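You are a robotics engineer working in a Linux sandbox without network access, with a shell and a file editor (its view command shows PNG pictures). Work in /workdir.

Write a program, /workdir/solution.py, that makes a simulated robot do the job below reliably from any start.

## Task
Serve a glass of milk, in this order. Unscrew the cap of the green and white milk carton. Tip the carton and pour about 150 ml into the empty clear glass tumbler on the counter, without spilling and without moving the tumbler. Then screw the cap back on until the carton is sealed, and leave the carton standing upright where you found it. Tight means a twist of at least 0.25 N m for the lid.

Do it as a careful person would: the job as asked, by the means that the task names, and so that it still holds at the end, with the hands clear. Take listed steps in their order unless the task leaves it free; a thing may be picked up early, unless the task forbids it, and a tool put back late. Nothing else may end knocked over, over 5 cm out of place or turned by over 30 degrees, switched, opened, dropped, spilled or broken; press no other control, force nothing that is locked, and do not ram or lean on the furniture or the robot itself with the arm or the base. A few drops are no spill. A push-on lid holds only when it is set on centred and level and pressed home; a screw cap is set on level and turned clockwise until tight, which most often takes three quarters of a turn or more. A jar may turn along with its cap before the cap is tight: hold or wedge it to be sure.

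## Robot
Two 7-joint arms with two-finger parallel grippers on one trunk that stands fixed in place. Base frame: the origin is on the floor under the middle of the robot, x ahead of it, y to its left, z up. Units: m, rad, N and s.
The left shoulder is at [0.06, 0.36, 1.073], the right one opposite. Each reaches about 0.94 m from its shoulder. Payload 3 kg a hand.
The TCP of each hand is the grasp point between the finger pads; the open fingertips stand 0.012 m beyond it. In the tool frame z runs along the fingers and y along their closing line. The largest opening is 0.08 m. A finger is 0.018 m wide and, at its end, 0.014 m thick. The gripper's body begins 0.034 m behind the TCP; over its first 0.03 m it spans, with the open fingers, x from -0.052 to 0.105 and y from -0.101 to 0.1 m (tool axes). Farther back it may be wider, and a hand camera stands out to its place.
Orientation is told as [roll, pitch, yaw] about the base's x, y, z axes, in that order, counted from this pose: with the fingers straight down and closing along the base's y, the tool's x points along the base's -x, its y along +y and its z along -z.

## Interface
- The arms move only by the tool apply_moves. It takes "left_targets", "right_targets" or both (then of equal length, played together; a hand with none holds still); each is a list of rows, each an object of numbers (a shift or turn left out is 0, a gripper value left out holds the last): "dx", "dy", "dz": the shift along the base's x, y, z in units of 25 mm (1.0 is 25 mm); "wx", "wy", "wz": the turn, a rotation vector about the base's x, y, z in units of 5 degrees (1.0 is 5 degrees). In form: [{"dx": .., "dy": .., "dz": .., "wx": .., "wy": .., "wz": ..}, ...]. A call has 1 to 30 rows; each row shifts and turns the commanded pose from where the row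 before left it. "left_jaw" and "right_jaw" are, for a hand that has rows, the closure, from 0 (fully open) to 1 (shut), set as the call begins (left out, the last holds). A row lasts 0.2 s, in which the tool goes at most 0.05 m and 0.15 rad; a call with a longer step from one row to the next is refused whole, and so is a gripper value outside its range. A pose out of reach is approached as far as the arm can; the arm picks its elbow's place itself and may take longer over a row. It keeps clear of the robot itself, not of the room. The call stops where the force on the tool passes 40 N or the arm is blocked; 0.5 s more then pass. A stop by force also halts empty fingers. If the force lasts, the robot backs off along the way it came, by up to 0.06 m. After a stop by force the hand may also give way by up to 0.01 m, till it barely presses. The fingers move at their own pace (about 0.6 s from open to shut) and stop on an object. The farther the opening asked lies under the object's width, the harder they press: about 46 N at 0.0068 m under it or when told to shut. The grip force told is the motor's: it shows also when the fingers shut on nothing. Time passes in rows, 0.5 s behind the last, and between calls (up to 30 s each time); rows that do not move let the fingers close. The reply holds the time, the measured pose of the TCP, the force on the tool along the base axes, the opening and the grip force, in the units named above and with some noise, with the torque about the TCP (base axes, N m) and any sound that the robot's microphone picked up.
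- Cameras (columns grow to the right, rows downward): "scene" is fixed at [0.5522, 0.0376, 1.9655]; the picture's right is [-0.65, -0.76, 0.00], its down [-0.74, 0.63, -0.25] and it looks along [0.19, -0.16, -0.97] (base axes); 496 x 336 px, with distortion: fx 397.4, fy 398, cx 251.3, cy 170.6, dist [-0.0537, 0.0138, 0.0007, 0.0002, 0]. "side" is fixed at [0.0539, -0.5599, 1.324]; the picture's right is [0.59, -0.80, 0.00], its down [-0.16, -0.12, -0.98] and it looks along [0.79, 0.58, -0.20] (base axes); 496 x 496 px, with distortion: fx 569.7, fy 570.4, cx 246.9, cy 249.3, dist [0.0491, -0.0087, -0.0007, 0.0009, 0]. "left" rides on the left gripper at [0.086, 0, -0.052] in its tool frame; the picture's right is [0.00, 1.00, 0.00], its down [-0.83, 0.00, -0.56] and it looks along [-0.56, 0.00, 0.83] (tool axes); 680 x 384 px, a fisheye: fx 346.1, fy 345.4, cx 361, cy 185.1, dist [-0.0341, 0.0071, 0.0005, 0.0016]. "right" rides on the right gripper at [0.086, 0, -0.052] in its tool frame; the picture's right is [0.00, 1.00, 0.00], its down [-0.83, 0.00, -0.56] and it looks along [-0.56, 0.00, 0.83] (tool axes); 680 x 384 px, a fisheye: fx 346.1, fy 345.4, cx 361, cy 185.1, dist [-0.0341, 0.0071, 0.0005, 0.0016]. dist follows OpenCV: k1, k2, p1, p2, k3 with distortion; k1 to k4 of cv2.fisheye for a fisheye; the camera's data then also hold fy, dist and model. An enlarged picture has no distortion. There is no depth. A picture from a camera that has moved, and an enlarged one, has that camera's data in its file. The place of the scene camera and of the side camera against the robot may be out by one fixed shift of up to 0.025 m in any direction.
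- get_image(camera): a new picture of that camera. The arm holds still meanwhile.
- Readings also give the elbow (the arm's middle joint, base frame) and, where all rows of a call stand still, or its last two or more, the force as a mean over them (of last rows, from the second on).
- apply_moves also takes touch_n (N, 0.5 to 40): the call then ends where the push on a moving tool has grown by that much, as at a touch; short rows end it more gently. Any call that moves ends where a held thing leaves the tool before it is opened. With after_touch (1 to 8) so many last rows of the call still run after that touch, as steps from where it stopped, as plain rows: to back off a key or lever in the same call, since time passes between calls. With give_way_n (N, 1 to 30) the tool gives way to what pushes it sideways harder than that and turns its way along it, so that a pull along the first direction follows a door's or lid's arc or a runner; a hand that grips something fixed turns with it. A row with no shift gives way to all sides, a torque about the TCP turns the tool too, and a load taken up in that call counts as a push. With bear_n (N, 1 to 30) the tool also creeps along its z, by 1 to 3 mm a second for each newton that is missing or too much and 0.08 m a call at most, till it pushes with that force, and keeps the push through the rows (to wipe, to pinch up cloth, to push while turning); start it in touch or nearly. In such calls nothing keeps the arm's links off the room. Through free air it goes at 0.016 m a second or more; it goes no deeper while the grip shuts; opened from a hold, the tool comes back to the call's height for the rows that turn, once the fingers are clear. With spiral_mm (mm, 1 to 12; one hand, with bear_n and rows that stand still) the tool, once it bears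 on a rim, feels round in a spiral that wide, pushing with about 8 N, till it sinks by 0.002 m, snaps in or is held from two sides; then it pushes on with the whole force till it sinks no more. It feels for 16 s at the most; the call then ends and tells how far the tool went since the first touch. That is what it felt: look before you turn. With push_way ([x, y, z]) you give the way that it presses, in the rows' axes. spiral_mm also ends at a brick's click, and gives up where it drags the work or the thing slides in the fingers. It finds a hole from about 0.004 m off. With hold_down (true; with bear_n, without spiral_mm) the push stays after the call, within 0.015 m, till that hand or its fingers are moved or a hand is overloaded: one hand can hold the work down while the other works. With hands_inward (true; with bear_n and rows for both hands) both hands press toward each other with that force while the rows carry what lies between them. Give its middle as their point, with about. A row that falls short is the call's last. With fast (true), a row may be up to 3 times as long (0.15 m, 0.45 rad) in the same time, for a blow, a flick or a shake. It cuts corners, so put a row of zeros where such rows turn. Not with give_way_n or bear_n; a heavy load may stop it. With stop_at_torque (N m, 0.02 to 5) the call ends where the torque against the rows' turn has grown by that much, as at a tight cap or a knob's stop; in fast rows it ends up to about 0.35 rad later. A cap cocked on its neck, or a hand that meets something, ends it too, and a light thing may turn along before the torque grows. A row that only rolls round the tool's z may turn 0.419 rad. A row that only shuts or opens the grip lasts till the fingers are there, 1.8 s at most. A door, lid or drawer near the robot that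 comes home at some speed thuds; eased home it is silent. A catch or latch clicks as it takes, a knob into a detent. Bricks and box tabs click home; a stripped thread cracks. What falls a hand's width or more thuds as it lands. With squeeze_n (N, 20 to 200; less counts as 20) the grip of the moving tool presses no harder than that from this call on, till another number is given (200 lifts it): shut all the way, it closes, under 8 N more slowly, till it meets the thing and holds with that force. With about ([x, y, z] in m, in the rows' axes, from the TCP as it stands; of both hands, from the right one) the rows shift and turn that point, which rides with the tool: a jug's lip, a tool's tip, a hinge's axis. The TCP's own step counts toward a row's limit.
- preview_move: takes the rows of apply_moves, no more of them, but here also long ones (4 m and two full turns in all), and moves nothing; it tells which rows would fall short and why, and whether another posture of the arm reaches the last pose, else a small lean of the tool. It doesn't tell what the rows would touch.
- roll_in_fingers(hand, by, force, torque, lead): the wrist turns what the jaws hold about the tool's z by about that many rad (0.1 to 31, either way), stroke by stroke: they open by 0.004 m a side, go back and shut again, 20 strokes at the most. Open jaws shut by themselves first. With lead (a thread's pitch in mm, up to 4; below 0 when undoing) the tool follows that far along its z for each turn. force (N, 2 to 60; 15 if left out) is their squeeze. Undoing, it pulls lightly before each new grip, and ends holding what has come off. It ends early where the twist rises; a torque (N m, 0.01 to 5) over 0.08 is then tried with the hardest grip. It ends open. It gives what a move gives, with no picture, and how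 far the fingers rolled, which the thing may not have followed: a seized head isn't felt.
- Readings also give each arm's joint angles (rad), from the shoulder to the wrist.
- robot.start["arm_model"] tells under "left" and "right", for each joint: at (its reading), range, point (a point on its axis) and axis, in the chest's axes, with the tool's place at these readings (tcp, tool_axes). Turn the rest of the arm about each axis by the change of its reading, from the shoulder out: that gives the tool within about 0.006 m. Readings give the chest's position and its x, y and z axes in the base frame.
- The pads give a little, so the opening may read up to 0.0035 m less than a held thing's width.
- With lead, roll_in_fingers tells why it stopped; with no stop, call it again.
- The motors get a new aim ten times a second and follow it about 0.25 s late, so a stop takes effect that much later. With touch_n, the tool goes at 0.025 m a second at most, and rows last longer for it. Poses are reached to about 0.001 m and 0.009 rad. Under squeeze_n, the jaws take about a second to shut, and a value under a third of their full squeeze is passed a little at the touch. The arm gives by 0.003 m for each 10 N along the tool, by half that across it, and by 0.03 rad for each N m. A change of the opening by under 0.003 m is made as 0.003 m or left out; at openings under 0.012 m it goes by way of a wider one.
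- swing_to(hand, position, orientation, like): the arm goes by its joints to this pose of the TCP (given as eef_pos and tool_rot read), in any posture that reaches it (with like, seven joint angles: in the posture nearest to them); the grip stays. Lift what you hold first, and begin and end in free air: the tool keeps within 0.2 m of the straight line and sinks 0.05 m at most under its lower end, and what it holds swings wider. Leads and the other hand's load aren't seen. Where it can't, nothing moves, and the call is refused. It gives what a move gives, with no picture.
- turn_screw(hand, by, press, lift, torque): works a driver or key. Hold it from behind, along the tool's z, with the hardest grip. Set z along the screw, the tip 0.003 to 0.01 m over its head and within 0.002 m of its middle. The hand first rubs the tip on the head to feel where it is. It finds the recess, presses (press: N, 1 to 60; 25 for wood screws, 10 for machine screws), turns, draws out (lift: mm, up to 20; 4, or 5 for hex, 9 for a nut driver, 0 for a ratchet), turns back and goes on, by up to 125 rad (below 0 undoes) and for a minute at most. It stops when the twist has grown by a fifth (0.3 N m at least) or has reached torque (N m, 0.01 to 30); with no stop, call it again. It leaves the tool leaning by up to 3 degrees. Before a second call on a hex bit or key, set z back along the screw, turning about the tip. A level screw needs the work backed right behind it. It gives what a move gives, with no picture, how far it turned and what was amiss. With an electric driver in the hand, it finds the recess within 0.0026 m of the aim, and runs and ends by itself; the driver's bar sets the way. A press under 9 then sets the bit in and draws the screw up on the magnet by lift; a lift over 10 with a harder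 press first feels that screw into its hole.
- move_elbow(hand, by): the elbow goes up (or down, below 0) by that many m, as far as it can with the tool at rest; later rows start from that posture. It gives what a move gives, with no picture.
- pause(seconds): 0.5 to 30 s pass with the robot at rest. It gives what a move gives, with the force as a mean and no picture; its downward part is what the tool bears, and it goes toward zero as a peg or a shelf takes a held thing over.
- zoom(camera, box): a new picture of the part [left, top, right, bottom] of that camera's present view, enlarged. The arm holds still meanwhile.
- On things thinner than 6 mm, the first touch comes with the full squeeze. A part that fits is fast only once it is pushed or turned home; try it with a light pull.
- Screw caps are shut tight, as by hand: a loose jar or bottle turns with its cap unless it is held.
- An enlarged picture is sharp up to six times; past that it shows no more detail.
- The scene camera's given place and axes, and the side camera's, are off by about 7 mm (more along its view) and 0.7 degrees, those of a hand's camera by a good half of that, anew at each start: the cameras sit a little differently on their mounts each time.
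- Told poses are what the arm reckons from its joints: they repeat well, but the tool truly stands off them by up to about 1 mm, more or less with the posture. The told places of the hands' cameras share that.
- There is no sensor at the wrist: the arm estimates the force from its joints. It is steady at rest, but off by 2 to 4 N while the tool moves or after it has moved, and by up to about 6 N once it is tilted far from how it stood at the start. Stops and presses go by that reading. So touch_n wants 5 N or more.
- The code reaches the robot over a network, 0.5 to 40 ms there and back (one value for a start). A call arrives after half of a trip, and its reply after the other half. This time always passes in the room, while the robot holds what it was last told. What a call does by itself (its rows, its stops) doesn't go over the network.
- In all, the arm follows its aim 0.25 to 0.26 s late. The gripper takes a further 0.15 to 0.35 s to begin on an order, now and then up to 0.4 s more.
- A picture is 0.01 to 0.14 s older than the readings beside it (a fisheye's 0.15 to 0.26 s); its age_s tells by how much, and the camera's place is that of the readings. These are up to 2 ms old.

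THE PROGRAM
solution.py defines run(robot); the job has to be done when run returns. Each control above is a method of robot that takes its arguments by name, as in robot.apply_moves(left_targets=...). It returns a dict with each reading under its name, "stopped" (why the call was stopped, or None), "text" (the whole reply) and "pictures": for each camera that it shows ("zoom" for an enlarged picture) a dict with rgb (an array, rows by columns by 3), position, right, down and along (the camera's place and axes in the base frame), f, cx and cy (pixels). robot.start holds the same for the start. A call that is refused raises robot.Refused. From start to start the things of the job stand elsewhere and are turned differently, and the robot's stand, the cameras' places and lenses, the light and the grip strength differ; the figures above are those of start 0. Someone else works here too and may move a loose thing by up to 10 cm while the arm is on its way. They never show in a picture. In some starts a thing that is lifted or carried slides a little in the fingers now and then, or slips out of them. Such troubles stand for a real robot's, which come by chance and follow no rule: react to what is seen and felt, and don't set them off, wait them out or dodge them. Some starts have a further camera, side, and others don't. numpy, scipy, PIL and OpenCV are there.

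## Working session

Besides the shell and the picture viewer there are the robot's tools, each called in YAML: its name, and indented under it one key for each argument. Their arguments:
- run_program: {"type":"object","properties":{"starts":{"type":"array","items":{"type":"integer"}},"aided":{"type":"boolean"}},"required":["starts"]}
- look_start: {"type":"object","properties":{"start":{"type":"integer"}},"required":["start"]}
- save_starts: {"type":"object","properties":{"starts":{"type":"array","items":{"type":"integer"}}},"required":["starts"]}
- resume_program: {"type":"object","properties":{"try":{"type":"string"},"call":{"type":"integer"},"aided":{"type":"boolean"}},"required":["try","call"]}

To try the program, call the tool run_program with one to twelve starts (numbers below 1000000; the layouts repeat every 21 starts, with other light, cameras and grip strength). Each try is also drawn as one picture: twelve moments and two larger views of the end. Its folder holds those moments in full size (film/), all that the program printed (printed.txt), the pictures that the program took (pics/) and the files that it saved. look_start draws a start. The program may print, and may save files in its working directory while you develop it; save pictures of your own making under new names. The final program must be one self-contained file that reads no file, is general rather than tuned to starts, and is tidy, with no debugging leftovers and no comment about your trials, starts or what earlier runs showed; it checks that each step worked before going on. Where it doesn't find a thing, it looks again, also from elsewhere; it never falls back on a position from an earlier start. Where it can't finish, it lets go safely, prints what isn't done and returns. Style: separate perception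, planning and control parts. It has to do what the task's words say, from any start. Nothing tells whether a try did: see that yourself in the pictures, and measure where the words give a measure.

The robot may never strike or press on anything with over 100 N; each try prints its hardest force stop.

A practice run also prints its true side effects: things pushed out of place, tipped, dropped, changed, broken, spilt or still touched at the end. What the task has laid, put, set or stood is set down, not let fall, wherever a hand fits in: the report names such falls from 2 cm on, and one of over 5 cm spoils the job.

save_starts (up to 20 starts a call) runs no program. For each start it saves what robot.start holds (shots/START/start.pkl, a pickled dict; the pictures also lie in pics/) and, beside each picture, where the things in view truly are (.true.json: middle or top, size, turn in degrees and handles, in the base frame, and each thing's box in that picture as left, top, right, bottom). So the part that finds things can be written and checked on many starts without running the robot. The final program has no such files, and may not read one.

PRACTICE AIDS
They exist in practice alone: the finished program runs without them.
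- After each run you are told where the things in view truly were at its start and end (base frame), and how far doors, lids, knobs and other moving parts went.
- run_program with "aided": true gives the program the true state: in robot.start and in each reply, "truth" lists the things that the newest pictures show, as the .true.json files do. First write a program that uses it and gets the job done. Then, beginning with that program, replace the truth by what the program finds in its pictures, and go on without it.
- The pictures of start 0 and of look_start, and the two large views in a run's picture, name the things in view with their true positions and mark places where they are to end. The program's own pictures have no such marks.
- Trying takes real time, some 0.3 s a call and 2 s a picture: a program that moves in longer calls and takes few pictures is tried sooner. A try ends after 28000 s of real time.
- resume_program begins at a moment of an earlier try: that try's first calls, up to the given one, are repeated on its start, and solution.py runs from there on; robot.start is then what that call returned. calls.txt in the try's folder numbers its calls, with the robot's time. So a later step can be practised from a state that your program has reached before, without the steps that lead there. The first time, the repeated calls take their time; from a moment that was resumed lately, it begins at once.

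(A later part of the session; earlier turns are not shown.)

```bash
cd /workdir && ls -la . src dev && cat src/a_head.py src/d_move.py
```

```text
.:
total 68
drwxr-xr-x  9 agent agent  4096 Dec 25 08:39 .
drwxr-xr-x 22 root  root   4096 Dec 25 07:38 ..
drwxr-xr-x  2 agent agent  4096 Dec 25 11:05 dev
drwxr-xr-x  2 agent agent  4096 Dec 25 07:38 pics
drwxr-xr-x 22 agent agent  4096 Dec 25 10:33 runs
drwxr-xr-x 42 agent agent  4096 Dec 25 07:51 shots
-rw-r--r--  1 agent agent 29284 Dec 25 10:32 solution.py
drwxr-xr-x  2 agent agent  4096 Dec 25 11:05 src
drwxr-xr-x  3 agent agent  4096 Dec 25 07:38 start0
drwxr-xr-x  2 agent agent  4096 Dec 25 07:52 v

dev:
total 532
drwxr-xr-x 2 agent agent   4096 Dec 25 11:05 .
drwxr-xr-x 9 agent agent   4096 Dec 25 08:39 ..
-rw-r--r-- 1 agent agent   7301 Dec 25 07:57 base.py
-rw-r--r-- 1 agent agent 399024 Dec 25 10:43 cal.pkl
-rw-r--r-- 1 agent agent   2702 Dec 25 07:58 ctl.py
-rw-r--r-- 1 agent agent   1829 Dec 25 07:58 e1.py
-rw-r--r-- 1 agent agent   1622 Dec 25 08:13 e2.py
-rw-r--r-- 1 agent agent   8974 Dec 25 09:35 e3.py
-rw-r--r-- 1 agent agent   3026 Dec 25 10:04 hands.py
-rw-r--r-- 1 agent agent   2444 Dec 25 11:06 lib.py
-rw-r--r-- 1 agent agent   1484 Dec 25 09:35 log.py
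-rw-r--r-- 1 agent agent    972 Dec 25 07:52 mont.py
-rw-r--r-- 1 agent agent   1242 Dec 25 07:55 t1.py
-rw-r--r-- 1 agent agent    704 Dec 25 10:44 t10.py
-rw-r--r-- 1 agent agent    569 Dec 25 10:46 t11.py
-rw-r--r-- 1 agent agent   1360 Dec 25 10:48 t12.py
-rw-r--r-- 1 agent agent    195 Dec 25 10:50 t13.py
-rw-r--r-- 1 agent agent    591 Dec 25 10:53 t14.py
-rw-r--r-- 1 agent agent    981 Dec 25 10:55 t15.py
-rw-r--r-- 1 agent agent    653 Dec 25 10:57 t16.py
-rw-r--r-- 1 agent agent    431 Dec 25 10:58 t17.py
-rw-r--r-- 1 agent agent    775 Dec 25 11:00 t18.py
-rw-r--r-- 1 agent agent    579 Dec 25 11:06 t19.py
-rw-r--r-- 1 agent agent    932 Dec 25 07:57 t2.py
-rw-r--r-- 1 agent agent   1052 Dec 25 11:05 t20.py
-rw-r--r-- 1 agent agent    727 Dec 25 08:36 t3.py
-rw-r--r-- 1 agent agent    949 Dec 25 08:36 t4.py
-rw-r--r-- 1 agent agent    656 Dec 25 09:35 t5.py
-rw-r--r-- 1 agent agent    797 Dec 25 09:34 t6.py
-rw-r--r-- 1 agent agent    692 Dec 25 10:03 t7.py
-rw-r--r-- 1 agent agent    214 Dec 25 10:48 t8.py
-rw-r--r-- 1 agent agent    461 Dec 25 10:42 t9.py
-rw-r--r-- 1 agent agent   1114 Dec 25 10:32 x1.py

src:
total 68
drwxr-xr-x 2 agent agent  4096 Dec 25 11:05 .
drwxr-xr-x 9 agent agent  4096 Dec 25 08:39 ..
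-rw-r--r-- 1 agent agent  3724 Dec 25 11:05 a_head.py
-rw-r--r-- 1 agent agent 22082 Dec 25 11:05 b_see.py
-rw-r--r-- 1 agent agent 22348 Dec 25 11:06 c_plan.py
-rw-r--r-- 1 agent agent  4403 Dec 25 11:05 d_move.py
"""Serve a glass of milk with two arms.

One hand (the holder) takes the carton by its sides and keeps it to the end.  The other
(the helper) unscrews the cap, sets it on the counter, watches the level in the glass
through its camera while the holder pours, and screws the cap on again.

A pose is [x, y, z, yaw, pitch, spin]: from fingers straight down, the tool is pitched
forward, then turned about the vertical, and spun about its own z.
"""
import itertools
import warnings
from dataclasses import dataclass

import cv2
import numpy as np
from scipy import ndimage, optimize
from scipy.spatial.transform import Rotation

# The things of the job (m, ml, N m).
COUNTER_Z = 0.900
WORKTOP = (0.56, -0.50), (1.04, 0.50)   # corners of the region within reach that is searched
EDGE_BAND = 0.007           # width of the bright band along the counter's front
FREE_DEPTH = 0.165          # strip along the counter's front that no handle or knob reaches
APPLIANCE_DEPTH = 0.215     # from the counter's front to the appliances on it
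APPLIANCE_TOP = 1.20
CARTON_SIDE = 0.068
CARTON_ROUNDING = 0.003
CARTON_HEIGHT = 0.2215
SHOULDER_HEIGHT = 0.219
NECK_HEIGHT = 0.233
NECK_RADIUS = 0.0107
FLANGE_DROP = 0.011         # from the neck's top down to the rim of the white flange
FLANGE_RADIUS = 0.0155
CAP_TOP = 0.236
CAP_SKIRT = 0.008           # from the neck's top down to the rim of the shut cap
CAP_HEIGHT = 0.011
CAP_RADIUS = 0.013
THREAD_PITCH_MM = 3.0
GLASS_HEIGHT = 0.092
GLASS_RADIUS = 0.040
GLASS_FLOOR = 0.010
RIM_HEIGHT = 0.091
RIM_RADIUS = 0.0387
WANTED_ML = 150.0
SEALED_TORQUE = 0.25

# The robot.
HANDS = ("left", "right")
SIDE = {"left": 1.0, "right": -1.0}
JAW_SPAN = 0.080
EYE_IN_TOOL = np.array([0.086, 0.0, -0.052])
EYE_LEAN = np.radians(34.1)
FINGERS_DOWN = np.diag([-1.0, 1.0, -1.0])
UP = np.array([0.0, 0.0, 1.0])


class Trouble(Exception):
    """A step that could not be done."""


class Slipped(Trouble):
    """A held thing has left the fingers, or sits too badly in them to go on."""


# ----------------------------------------------------------------------------- geometry

def unit(v):
    return v / np.linalg.norm(v, axis=-1, keepdims=True)


def heading(angle):
    angle = np.asarray(angle, float)
    return np.stack([np.cos(angle), np.sin(angle), np.zeros_like(angle)], -1)


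def wrapped(angle, period=2 * np.pi):
    return (angle + period / 2) % period - period / 2


def turn(vector):
    return Rotation.from_rotvec(vector).as_matrix()


def turn_between(start, end):
    return Rotation.from_matrix(end @ np.swapaxes(start, -1, -2)).as_rotvec()


def nearest_rotation(matrix):
    u, _, vt = np.linalg.svd(matrix)
    return u @ vt


def pose_axes(pose):
    pose = np.asarray(pose, float)
    angles = pose[..., 3:].reshape(-1, 3) * [1, -1, -1]
    return (Rotation.from_euler("ZYZ", angles).as_matrix() @ FINGERS_DOWN).reshape(pose.shape[:-1] + (3, 3))


def in_base(pose, points):
    """Base-frame places of tool-frame points, for any number of poses."""
    pose = np.asarray(pose, float)
    return pose[..., None, :3] + np.atleast_2d(points) @ np.swapaxes(pose_axes(pose), -1, -2)


def shifted(pose, by):
    return np.asarray(pose, float) + np.concatenate([by, np.zeros(3)])


def circle(centre, radius, count=48):
    return np.asarray(centre, float) + radius * heading(np.arange(count) * 2 * np.pi / count)


def between(waypoints, steps):
    """Poses along the legs of a path (or of a batch of paths), without its first pose."""
    waypoints = np.asarray(waypoints, float)
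    share = np.arange(1, steps + 1)[:, None] / steps
    legs = waypoints[..., :-1, None, :] + share * np.diff(waypoints, axis=-2)[..., None, :]
    return legs.reshape(waypoints.shape[:-2] + (-1, 6))




# ----------------------------------------------------------------------------- control

class Hand:
    """Moves one hand and reads it.  While it carries the carton, its poses ride with the carton's slide."""

    def __init__(self, robot, name, readings):
        self.robot, self.name, self.readings = robot, name, readings
        self.aim = down_pose(self.read("eef_pos"), 0.0)
        self.slide, self.mount = np.zeros(3), np.zeros(6)

    def call(self, control, **arguments):
        reply = getattr(self.robot, control)(**arguments)
        self.readings.update(reply)
        return reply["stopped"]

    def read(self, what):
        return np.array(self.readings[f"{self.name}_{what}"], float)

    def picture(self):
        return self.robot.get_image(camera=self.name)["pictures"][self.name]

    def view(self):
        return View(self.picture(), self.mount)

    def move(self, steps, **options):
        """Plays rows of shifts (m) and turns (rad); returns why they were stopped, if they were."""
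        rows = [dict(zip(("dx", "dy", "dz", "wx", "wy", "wz"), map(float, step)))
                for step in np.asarray(steps) / np.repeat([0.025, np.radians(5)], 3)]
        for first in range(0, len(rows), 30):
            stopped = self.call("apply_moves", **{self.name + "_targets": rows[first:first + 30]}, **options)
            if stopped:
                return stopped

    def glide(self, goal, speed=0.2, spin=0.7, **options):
        """One straight, gently started move; returns why it was stopped, if it was."""
        shift, pivot = np.array([self.slide[0], 0, self.slide[1]]), turn([0, self.slide[2], 0])
        tool = Rotation.from_euler("xyz", self.read("tool_rot")).as_matrix() @ FINGERS_DOWN
        here, lag = self.read("eef_pos") + tool @ shift, turn_between(pose_axes(self.aim), tool @ pivot)
        seconds = max(np.linalg.norm(goal[:3] - here) / speed,
                      (np.linalg.norm((goal - self.aim)[3:]) + np.linalg.norm(lag)) / spin)
        count = int(np.ceil(seconds / 0.2)) + 2 * (seconds > 0.08)
        pace = np.minimum(np.minimum(np.arange(count) + 1, count - np.arange(count)), 3)
        share = np.concatenate([[0], np.cumsum(pace) / pace.sum()])[:, None]
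        frames = turn((1 - share) * lag) @ pose_axes(self.aim + share * (goal - self.aim)) @ pivot.T
        places = here + share * (goal[:3] - here) - frames @ shift
        stopped = self.move(np.hstack([np.diff(places, axis=0), turn_between(frames[:-1], frames[1:])]), **options)
        done = np.argmin(np.linalg.norm(places - self.read("eef_pos"), axis=1)) if stopped else -1
        self.aim = self.aim + share[done] * (goal - self.aim)
        return stopped

    def go(self, waypoints, **options):
        """Moves through free air."""
        for goal in np.atleast_2d(waypoints):
            stopped = self.glide(goal, **options)
            if stopped:
                raise (Slipped if "left the tool" in stopped else Trouble)(f"the {self.name} hand was {stopped}")

    def lower(self, goal, force=6.0):
        """Goes down toward the goal till it meets something; tells whether it did."""
        stopped = self.glide(goal, speed=0.02, touch_n=force)
        if stopped and "left the tool" not in stopped:
            self.move([[0, 0, 0, 0, 0, 0]])
        return bool(stopped)

    def swing(self, pose, posture):
        with warnings.catch_warnings():
            warnings.simplefilter("ignore")
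            angles = Rotation.from_matrix(pose_axes(pose) @ FINGERS_DOWN).as_euler("xyz")
        stopped = self.call("swing_to", hand=self.name, position=pose[:3].tolist(), orientation=angles.tolist(),
                            like=posture.tolist())
        if stopped:
            raise Trouble(f"the {self.name} hand was {stopped}")
        self.aim = pose.copy()

    def open(self, width=JAW_SPAN):
        self.move(np.zeros((1, 6)), **{self.name + "_jaw": 1 - width / JAW_SPAN})

    def shut(self):
        self.open(0.0)

    def holds(self, width):
        return -0.005 < self.read("width") - width < 0.003

    def adopt_pose(self, last_joint):
        """Takes the present pose, fingers down, as the aim after the robot has turned the wrist by itself."""
        yaw = self.aim[3] + SIDE[self.name] * (self.read("joint angles")[6] - last_joint)
        self.aim = down_pose(self.read("eef_pos"), yaw + wrapped(self.read("tool_rot")[2] - yaw))
```

```bash
cd /workdir && cat src/b_see.py
```

```text
# ----------------------------------------------------------------------------- perception

class View:
    """One picture with its camera; mount is the camera's shift and turn from its told place."""

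    def __init__(self, picture, mount=np.zeros(6)):
        self.picture, self.mount = picture, mount
        self.rgb = np.asarray(picture["rgb"], np.float32)
        self.log = np.log(self.rgb + 12)
        self.grey = self.log.mean(2)
        axes = nearest_rotation(np.column_stack([picture["right"], picture["down"], picture["along"]]))
        self.position = np.asarray(picture["position"], float) + axes @ mount[:3]
        self.axes = axes @ turn(mount[3:])
        self.focal = np.array([picture["f"], picture.get("fy", picture["f"])])
        self.centre = np.array([picture["cx"], picture["cy"]])
        self.dist = np.asarray(picture.get("dist", np.zeros(5)), float)
        self.fisheye = picture.get("model") == "fisheye"

    def project(self, points):
        x, y, z = np.moveaxis((points - self.position) @ self.axes, -1, 0)
        k = self.dist
        if self.fisheye:
            off = np.hypot(x, y) + 1e-12
            angle = np.arctan2(off, z)
            scale = angle * np.polyval([*k[3::-1], 1], angle ** 2) / off
            flat = x * scale, y * scale
        else:
            x, y = x / np.maximum(z, 1e-6), y / np.maximum(z, 1e-6)
            r2 = np.minimum(x * x + y * y, 2.0)
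            scale = np.polyval([k[4], k[1], k[0], 1], r2)
            flat = (x * scale + 2 * k[2] * x * y + k[3] * (r2 + 2 * x * x),
                    y * scale + 2 * k[3] * x * y + k[2] * (r2 + 2 * y * y))
        return np.stack(flat, -1) * self.focal + self.centre

    def shows(self, pixels):
        inside = np.all((pixels > 2) & (pixels < np.array(self.grey.shape[::-1]) - 3), -1)
        return inside & (np.linalg.norm((pixels - self.centre) / self.focal, axis=-1) < 0.97)

    def sample(self, image, points):
        """Values of one of this view's images at a table of points, and where they are in sight."""
        pixels = self.project(points).astype(np.float32)
        return cv2.remap(image, pixels, None, cv2.INTER_LINEAR), self.shows(pixels)


def level_grid(low, high, z, step):
    """Points of a level plane: rows go along x and columns along y."""
    x, y = np.meshgrid(np.arange(low[0], high[0], step), np.arange(low[1], high[1], step), indexing="ij")
    return np.stack([x, y, np.full_like(x, z)], -1)


def blur(image, sigma):
    return cv2.GaussianBlur(image, (0, 0), sigma)


def summit(scores):
    """Row and column of the highest score, to a fraction of a step; None if it is on the border."""
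    row, column = np.unravel_index(np.argmax(scores), scores.shape)
    if not (0 < row < scores.shape[0] - 1 and 0 < column < scores.shape[1] - 1):
        return None
    lines = scores[row - 1:row + 2, column], scores[row, column - 1:column + 2]
    return np.array([row, column]) + [(a - c) / (2 * (a - 2 * b + c) - 1e-12) for a, b, c in lines]


def counter_pattern(view, grid):
    flat, seen = view.sample(view.grey, grid)
    return blur(flat, 0.7) - blur(flat, 6), seen


def pattern_matches(views, reach):
    """Rows (view, view, place in the one, place in the other) of spots of the counter's pattern."""
    step, half = 0.0015, 14
    grid = level_grid(*WORKTOP, COUNTER_Z, step)
    patterns, seen = zip(*(counter_pattern(view, grid) for view in views))
    wide = half + int(reach / step)
    matches = []
    for row, column in itertools.product(*(range(wide, size - wide, 2 * half) for size in grid.shape[:2])):
        patch, window = (np.s_[row - k:row + k + 1, column - k:column + k + 1] for k in (half, wide))
        for a, b in itertools.combinations([k for k in range(len(views)) if seen[k][window].all()], 2):
            scores = cv2.matchTemplate(patterns[b][window], patterns[a][patch], cv2.TM_CCOEFF_NORMED)
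            best = summit(scores)
            if best is not None and scores.max() > 0.75:
                place = grid[row, column]
                matches.append((a, b, place, place + step * np.append(best - wide + half, 0)))
    return matches


def calibrate(pictures):
    """Mounts of the hand cameras that make their pictures of the counter agree.

    pictures lists (hand, picture).  Returns the mounts, the corrected views and the spots that agree.
    """
    count = len(pictures)
    spread = np.concatenate([np.tile([0.003] * 3 + [0.006] * 3, 2), np.tile([0.0005] * 3 + [0.001] * 3, count)])
    owner = np.kron(np.hstack([np.eye(2)[[HANDS.index(hand) for hand, _ in pictures]], np.eye(count)]), np.eye(6))
    owner = owner.reshape(count, 6, -1)
    errors = np.zeros(len(spread))
    corrected = lambda: [View(picture, part @ errors) for (_, picture), part in zip(pictures, owner)]

    def sensitivity(view, place):
        ray = place - view.position
        onto_counter = (np.eye(3) - np.outer(ray / ray[2], UP))[:2]
        return onto_counter @ np.hstack([view.axes, np.cross(view.axes.T, ray).T])

    for reach, scales in ((0.020, (0.008, 0.004, 0.002, 0.001, 0.001)), (0.006, (0.001, 0.0007, 0.0005, 0.0005))):
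        views = corrected()
        matches = pattern_matches(views, reach)
        if len(matches) < 50:
            raise Trouble("the counter is not seen")
        slope = np.array([sensitivity(views[a], p) @ owner[a] - sensitivity(views[b], q) @ owner[b] for a, b, p, q in matches])
        wanted = np.array([(q - p)[:2] for _, _, p, q in matches]) + slope @ errors
        for scale in scales:
            miss = np.linalg.norm(slope @ errors - wanted, axis=1)
            weight = np.repeat(1 / (scale ** 2 * (1 + (miss / scale) ** 2) ** 2), 2) / 4
            rows = slope.reshape(-1, len(errors))
            errors = np.linalg.solve(rows.T * weight @ rows + np.diag(spread ** -2), rows.T * weight @ wanted.ravel())
    spots = np.array([match[2] for match, off in zip(matches, miss) if off < 0.001])
    return dict(zip(HANDS, errors[:12].reshape(2, 6))), corrected(), spots


def edge_offsets(view, pixels, reach, thin):
    """For each stretch of an outline: its normal, how far along it an edge lies (px), and how clear that is."""
    along = unit(np.gradient(pixels, axis=1))
    normal = np.stack([-along[..., 1], along[..., 0]], -1)
    offsets = np.arange(-int(2 * reach) - 6, int(2 * reach) + 7) / 2
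    places = (pixels[:, :, None] + offsets[:, None] * normal[:, :, None]).astype(np.float32)
    colours = cv2.remap(view.rgb, places.reshape(-1, len(offsets), 2), None, cv2.INTER_LINEAR, None, cv2.BORDER_REPLICATE)
    profile = colours.reshape(places.shape[:3] + (3,)).mean(1)
    change = np.linalg.norm(ndimage.gaussian_filter1d(profile, 2.0, axis=1, order=1 + thin), axis=2)
    change *= (5 + 10 * thin) / (np.linalg.norm(ndimage.gaussian_filter1d(profile, 4.0, axis=1), axis=2) + 40)
    best = np.argmax((change * np.exp(-0.5 * (offsets / reach) ** 2))[:, 5:-5], 1) + 5
    rows = np.arange(len(best))
    for _ in range(2):
        best += np.argmax([change[rows, best + k] for k in (-1, 0, 1)], 0) - 1
    a, b, c = (change[rows, best + k] for k in (-1, 0, 1))
    peak = (b >= a) & (b >= c)
    return normal, offsets[best] + peak * (a - c) / (4 * (a - 2 * b + c) - 1e-9), peak * b / (b + 0.1)


def fit_outline(views, outline, guess, spread, reaches, thin=False):
    """Parameters that lay an outline onto the edges (or thin lines) in the views, and how well they do.

    outline(parameters, view) gives stretches of points and which of them face the camera.
    spread is the uncertainty of the guess and reaches are the distances (m) searched in turn.
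    """
    guess, spread = np.array(guess, float), np.array(spread, float)
    change = np.zeros(len(guess))
    for reach in reaches:
        slopes, offsets, clear, scales = [], [], [], []
        for view in views:
            points, facing = outline(guess + change * spread, view)
            pixels = view.project(points)
            keep = facing & view.shows(pixels).all(1)
            if not keep.any():
                continue
            scale = max(reach * view.focal[0] / np.linalg.norm(points[keep].mean((0, 1)) - view.position), 1.5)
            normal, offset, clearness = edge_offsets(view, pixels[keep], scale, thin)
            moved = [view.project(outline(guess + (change + 0.01 * e) * spread, view)[0][keep]) for e in np.eye(len(guess))]
            slopes.append(np.sum((moved - pixels[keep]) * normal, -1).mean(-1).T / 0.01)
            offsets.append(offset)
            clear.append(clearness)
            scales.append(np.full(len(offset), scale))
        if not slopes:
            return guess, 0.0
        slope, offset, clearness, scale = map(np.concatenate, (slopes, offsets, clear, scales))
        wanted = offset + slope @ change
        for tolerance in (scale, scale / 2, scale / 2, scale / 3, scale / 3):
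            weight = clearness / (tolerance ** 2 * (1 + ((slope @ change - wanted) / tolerance) ** 2) ** 2)
            change = np.linalg.solve(slope.T * weight @ slope + np.eye(len(guess)), slope.T * weight @ wanted)
    return guess + change * spread, np.mean(clearness * (np.abs(slope @ change - wanted) < scale / 2))


def stretches(start, end, count):
    share = (np.arange(count)[:, None] + np.linspace(0.1, 0.9, 6)) / count
    return start + share[..., None] * (end - start)


def arcs(centre, radius, count):
    return circle(centre, radius, 6 * count).reshape(count, 6, 3)


def carton_outline(parameters, view):
    """Edges of a carton that stands at x, y and yaw."""
    x, y, yaw = parameters
    half, rounding, top = CARTON_SIDE / 2, CARTON_ROUNDING, CARTON_HEIGHT
    foot, parts, facing = np.array([x, y, COUNTER_Z]), [], []
    normals = heading(yaw + np.pi / 2 * np.arange(4))
    lit = normals @ (view.position - foot) > half
    above = view.position[2] > COUNTER_Z + top + 0.05
    for k, (normal, across) in enumerate(zip(normals, np.roll(normals, -1, 0))):
        corner = foot + (half - rounding) * (normal + across)
        aside = unit(np.cross(UP, corner - view.position))
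        corner = corner + rounding * aside * np.sign(aside @ (normal + across))
        side = stretches(foot + half * normal - 0.027 * across, foot + half * normal + 0.027 * across, 3)
        parts += [stretches(corner + 0.01 * UP, corner + 0.2 * UP, 8), side + top * UP, side]
        facing += [lit[k] != lit[(k + 1) % 4]] * 8 + [above and not lit[k]] * 3 + [lit[k]] * 3
    return np.concatenate(parts), np.array(facing)


def greenness(view):
    return np.clip((view.log[..., 1] - np.maximum(view.log[..., 0], view.log[..., 2]) - 0.08) / 0.15, 0, 1)


def find_carton(views):
    """x, y and yaw of the standing carton, from its green square top and then its edges; None if unseen."""
    step = 0.003
    grid = level_grid(*WORKTOP, COUNTER_Z + CARTON_HEIGHT, step)
    green, seen = map(np.array, zip(*(view.sample(greenness(view), grid) for view in views)))
    share = ((green * seen).sum(0) / np.maximum(seen.sum(0), len(views) / 4)).astype(np.float32) ** 2
    local = level_grid((-20 * step,) * 2, (20.5 * step,) * 2, 0, step)
    yaws, scores = np.radians(np.arange(-45, 45, 5)), []
    for yaw in yaws:
        out = np.abs(local @ heading([yaw, yaw + np.pi / 2]).T).max(-1) - CARTON_SIDE / 2
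        inside, around = out < 0, (out > 0) & (out < 0.012)
        scores.append(cv2.filter2D(share, -1, inside / inside.sum() - around / around.sum()))
    k, row, column = np.unravel_index(np.argmax(scores), np.shape(scores))
    away = unit(grid[row, column, :2] - np.mean([view.position[:2] for view in views], 0))
    fits = [fit_outline(views, carton_outline, [*(grid[row, column, :2] + depth * away), yaws[k]], (0.015, 0.015, 0.15),
                        (0.008, 0.008, 0.005, 0.003, 0.002)) for depth in (0, 0.012, 0.024, 0.036, 0.048)]
    place, quality = max(fits, key=lambda fit: fit[1])
    return place, quality


def find_edge(views, spots):
    """x of the counter's front: where the bright band ends that lies just ahead of its pattern."""
    front = np.percentile(spots[:, 0], 5)
    grid = level_grid((front - 0.06, -0.3), (front + 0.04, 0.3), COUNTER_Z, 0.002)
    flat, seen = map(np.hstack, zip(*(view.sample(view.grey, grid) for view in views)))
    slope = np.gradient(flat, axis=0)[:, seen.all(0)]
    return grid[np.argmin(np.median(slope, 1)), 0, 0] - EDGE_BAND


def open_view(view, hidden):
    """1 where the picture is not covered by the body that has these corners."""
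    mask = np.ones(view.grey.shape, np.float32)
    if hidden is not None:
        cv2.fillConvexPoly(mask, cv2.convexHull(view.project(hidden).astype(np.int32)), 0)
    return mask


def rim_scores(views, grid, hidden):
    """For each point of a grid at the height of the glass's rim: how well thin lines ring it."""
    step = grid[1, 0, 0] - grid[0, 0, 0]
    half = int(RIM_RADIUS / step) + 3
    x, y = np.mgrid[-half:half + 1, -half:half + 1] * step
    ring = np.exp(-0.5 * ((np.hypot(x, y) - RIM_RADIUS) / 0.0012) ** 2)
    ring, double = ring / ring.sum(), 2 * np.arctan2(y, x)
    lines, cover = 0, 0
    for view in views:
        flat, seen = view.sample(view.grey, grid)
        seen = seen * view.sample(open_view(view, hidden), grid)[0]
        xx, xy, yy = (ndimage.gaussian_filter(flat, 0.0014 / step, order=order) for order in ((2, 0), (1, 1), (0, 2)))
        line = np.array([xx - yy, 2 * xy]) * np.sign(xx + yy)
        lines, cover = lines + seen * line / np.sqrt(np.sum(line ** 2, 0) + 0.03 ** 2), cover + seen
    around = lambda image, weights: cv2.filter2D(image, -1, weights, borderType=cv2.BORDER_CONSTANT)
    return ((around(lines[0], ring * np.cos(double)) + around(lines[1], ring * np.sin(double)))
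            / np.sqrt(len(views) * (around(cover, ring) + 0.1 * len(views))))


def rim_outline(parameters, view):
    return arcs([*parameters, COUNTER_Z + RIM_HEIGHT], RIM_RADIUS, 16), np.ones(16, bool)


def find_glass(views, region=WORKTOP, hidden=None):
    """Middle of the glass's foot, and by what factor its rim outdoes the next best ring."""
    grid = level_grid(*region, COUNTER_Z + RIM_HEIGHT, 0.0015)
    scores = rim_scores(views, grid, hidden)
    best = grid.reshape(-1, 3)[scores.argmax()]
    rival = scores[np.linalg.norm(grid - best, axis=-1) > 0.025].max()
    place, _ = fit_outline(views, rim_outline, best[:2], (0.004, 0.004), (0.004, 0.003, 0.002), thin=True)
    return np.append(place, COUNTER_Z), scores.max() / max(rival, 1e-3)


def slid(points, slide):
    """Tool-frame points of the carton after a slide: up, forward and a turn about the closing line."""
    up, forward, angle = np.moveaxis(np.asarray(slide, float), -1, 0)[..., None]
    x, y, z = np.atleast_2d(points).T
    cos, sin = np.cos(angle), np.sin(angle)
    return np.stack(np.broadcast_arrays(x * cos + z * sin + up, y, z * cos - x * sin + forward), -1)


class GripWatch:
    """Follows how the carton slides in the fingers, by the print on the face that the holder's camera sees."""

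    BLURS = (8.0, 3.0, 1.2)

    def __init__(self, view, grasp, neck):
        self.first, self.grasp, self.slide = view, grasp, np.zeros(3)
        share = np.random.default_rng(0).random((30000, 3))
        face = neck - [NECK_HEIGHT - 0.16, 0.031, CARTON_SIDE / 2] + share * [0.058, 0.062, 0]
        places = in_base(grasp, face)[None]
        sound = view.shows(view.project(places))[0] & (np.linalg.norm(places[0] - view.position, axis=1) > 0.026)
        self.marks = []
        for sigma in self.BLURS:
            values = view.sample(self._ink(view, sigma), places)[0][0]
            keep = np.flatnonzero(sound & (np.abs(values) > np.percentile(np.abs(values[sound]), 70)))[:int(6000 / sigma)]
            self.marks.append((face[keep], values[keep]))

    @staticmethod
    def _ink(view, sigma):
        paper = view.rgb.min(2)
        return blur(paper, sigma) - blur(paper, 3 * sigma)

    def _likeness(self, ink, marks, slides):
        points, values = marks
        now, seen = self.first.sample(ink, slid(points, np.atleast_2d(slides)) @ pose_axes(self.grasp).T + self.grasp[:3])
        now = now * seen
        return now @ values / np.sqrt(np.sum(now ** 2, 1) * (values @ values) + 1e-9)

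    def update(self, picture):
        """Measures the slide in a new picture, and returns how well the print matches (0 to 1)."""
        inks = [self._ink(View(picture), sigma) for sigma in self.BLURS]
        scale = np.array([0.001, 0.001, 0.015])
        steps = np.array(list(itertools.product(np.arange(-12, 3, 1.5), (-2, 0, 2), np.arange(-6, 7, 1.5))))
        tried = self.slide + steps * scale
        fits = []
        for slide in (self.slide, tried[np.argmax(self._likeness(inks[0], self.marks[0], tried))]):
            for ink, marks, sigma in zip(inks, self.marks, self.BLURS):
                simplex = slide / scale + np.vstack([np.zeros(3), np.eye(3)]) * sigma / 8
                fit = optimize.minimize(lambda p: -self._likeness(ink, marks, p * scale)[0], simplex[0], method="Nelder-Mead",
                                        options=dict(initial_simplex=simplex, xatol=0.03, fatol=1e-3))
                slide = fit.x * scale
            fits.append((slide, -fit.fun))
        self.slide, likeness = max(fits, key=lambda fit: fit[1])
        return likeness


def facing_arc(centre, radius, view, first, last, count):
    """Stretches of a level circle, between two angles (degrees) counted from the side that faces the camera."""
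    line = view.position - centre
    angles = np.arctan2(line[1], line[0]) + np.radians(np.linspace(first, last, 6 * count))
    return (centre + radius * heading(angles)).reshape(count, 6, 3)


def find_spout(views, guess, capped):
    """Middle of the top of the upright carton's neck, from the white flange on the green top; and the fit's quality."""
    def outline(neck, view):
        inner = ((neck - CAP_SKIRT * UP, CAP_RADIUS, view, -65, 65, 5) if capped else (neck, NECK_RADIUS, view, 125, 235, 5))
        points = np.concatenate([facing_arc(neck - FLANGE_DROP * UP, FLANGE_RADIUS, view, -100, 100, 10), facing_arc(*inner)])
        return points, np.ones(len(points), bool)

    shifts = level_grid((-0.015, -0.015), (0.015, 0.015), 0, 0.00075).reshape(-1, 3)
    contrast = 0
    for view, (margin, sign) in itertools.product(views, ((0.0012, 1), (-0.0012, -1))):
        ring = facing_arc(guess - FLANGE_DROP * UP, FLANGE_RADIUS + margin, view, -100, 100, 6).reshape(-1, 3)
        green, seen = view.sample(greenness(view), ring + shifts[:, None])
        contrast = contrast + sign * (green * seen).mean(1)
    return fit_outline(views, outline, guess + shifts[contrast.argmax()], (0.002, 0.002, 0.001), (0.0012, 0.001, 0.0007))


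def find_cap(view, guess, reach):
    """Middle of the foot of the cap that lies on the counter within reach of guess; None if it is not seen."""
    step = 0.0007
    grid = level_grid(guess[:2] - reach - 0.03, guess[:2] + reach + 0.03, COUNTER_Z + CAP_HEIGHT / 2, step)
    green, seen = view.sample(greenness(view), grid)
    ray = guess + CAP_HEIGHT / 2 * UP - view.position
    lean, along = CAP_HEIGHT / 2 * np.hypot(*ray[:2]) / abs(ray[2]), unit(ray * [1, 1, 0])
    local = level_grid((-40 * step,) * 2, (40.5 * step,) * 2, 0, step)
    out = np.linalg.norm(local - np.clip(local @ along, -lean, lean)[..., None] * along, axis=-1) - CAP_RADIUS
    inside, around = (out > -0.004) & (out < 0), (out > 0) & (out < 0.004)
    scores = cv2.filter2D(np.sqrt(green) * seen, -1, inside / inside.sum() - around / around.sum(), borderType=cv2.BORDER_CONSTANT)
    best = summit(scores)
    if best is not None and scores.max() > 0.4:
        return np.append(grid[0, 0, :2] + best * step, COUNTER_Z)


def milk_radius(height):
    """Inner radius of the tumbler at a height over its foot."""
    return 0.0336 + 0.049 * height


def milk_volume(level):
    low, high = milk_radius(GLASS_FLOOR), milk_radius(level)
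    return 1e6 * np.pi * (level - GLASS_FLOOR) * (low * low + low * high + high * high) / 3


class LevelGauge:
    """Reads the milk in the glass from a camera that stands still, against a picture of the empty glass.

    The surface draws a line at the same height on the near and on the far wall.
    """

    STEP = 0.0005
    HEIGHTS = np.arange(0.002, 0.082, STEP)

    def __init__(self, empty, glass):
        def outline(foot, _):
            return arcs(foot + RIM_HEIGHT * UP, RIM_RADIUS, 16), np.ones(16, bool)
        self.foot, self.quality = fit_outline([empty], outline, glass, (0.002, 0.002, 0.003), (0.004, 0.003, 0.002), thin=True)
        self.walls = [np.array([facing_arc(self.foot + h * UP, milk_radius(h), empty, middle - 55, middle + 55, 10).reshape(-1, 3)
                                for h in self.HEIGHTS]) for middle in (0, 180)]
        self.empty, self.before = empty, self._steps(empty)

    def _steps(self, view):
        """Change of colour with height, in ten strips of either wall."""
        strips = np.array([view.sample(view.log, wall)[0] for wall in self.walls]).reshape(2, len(self.HEIGHTS), 10, 6, 3).mean(3)
        return 4 * ndimage.gaussian_filter1d(strips, 1.6, axis=1, order=1, mode="nearest")

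    def read(self, picture, most):
        """The milk (ml) up to the most that is possible, and how clear its lines are (0 to 1)."""
        steps = self._steps(View({**self.empty.picture, "rgb": picture["rgb"]}, self.empty.mount))
        new = np.minimum(np.linalg.norm(steps, axis=-1), np.linalg.norm(steps - self.before, axis=-1))
        new = np.maximum(new - 0.01, 0) / (new + 0.08)
        rows, strips = np.arange(len(self.HEIGHTS))[:, None], np.arange(10)
        near, far = (np.max([ndimage.map_coordinates(wall, np.broadcast_arrays(rows + slant * (strips - 4.5), strips), order=1).mean(1)
                             for slant in np.arange(-0.8, 0.81, 0.2)], 0) for wall in new)
        score = (near + ndimage.maximum_filter1d(far, 9)) / 2
        volumes = milk_volume(self.HEIGHTS)
        best = np.argmax(score * (volumes > 12) * (volumes < most))
        return volumes[best], score[best]
```

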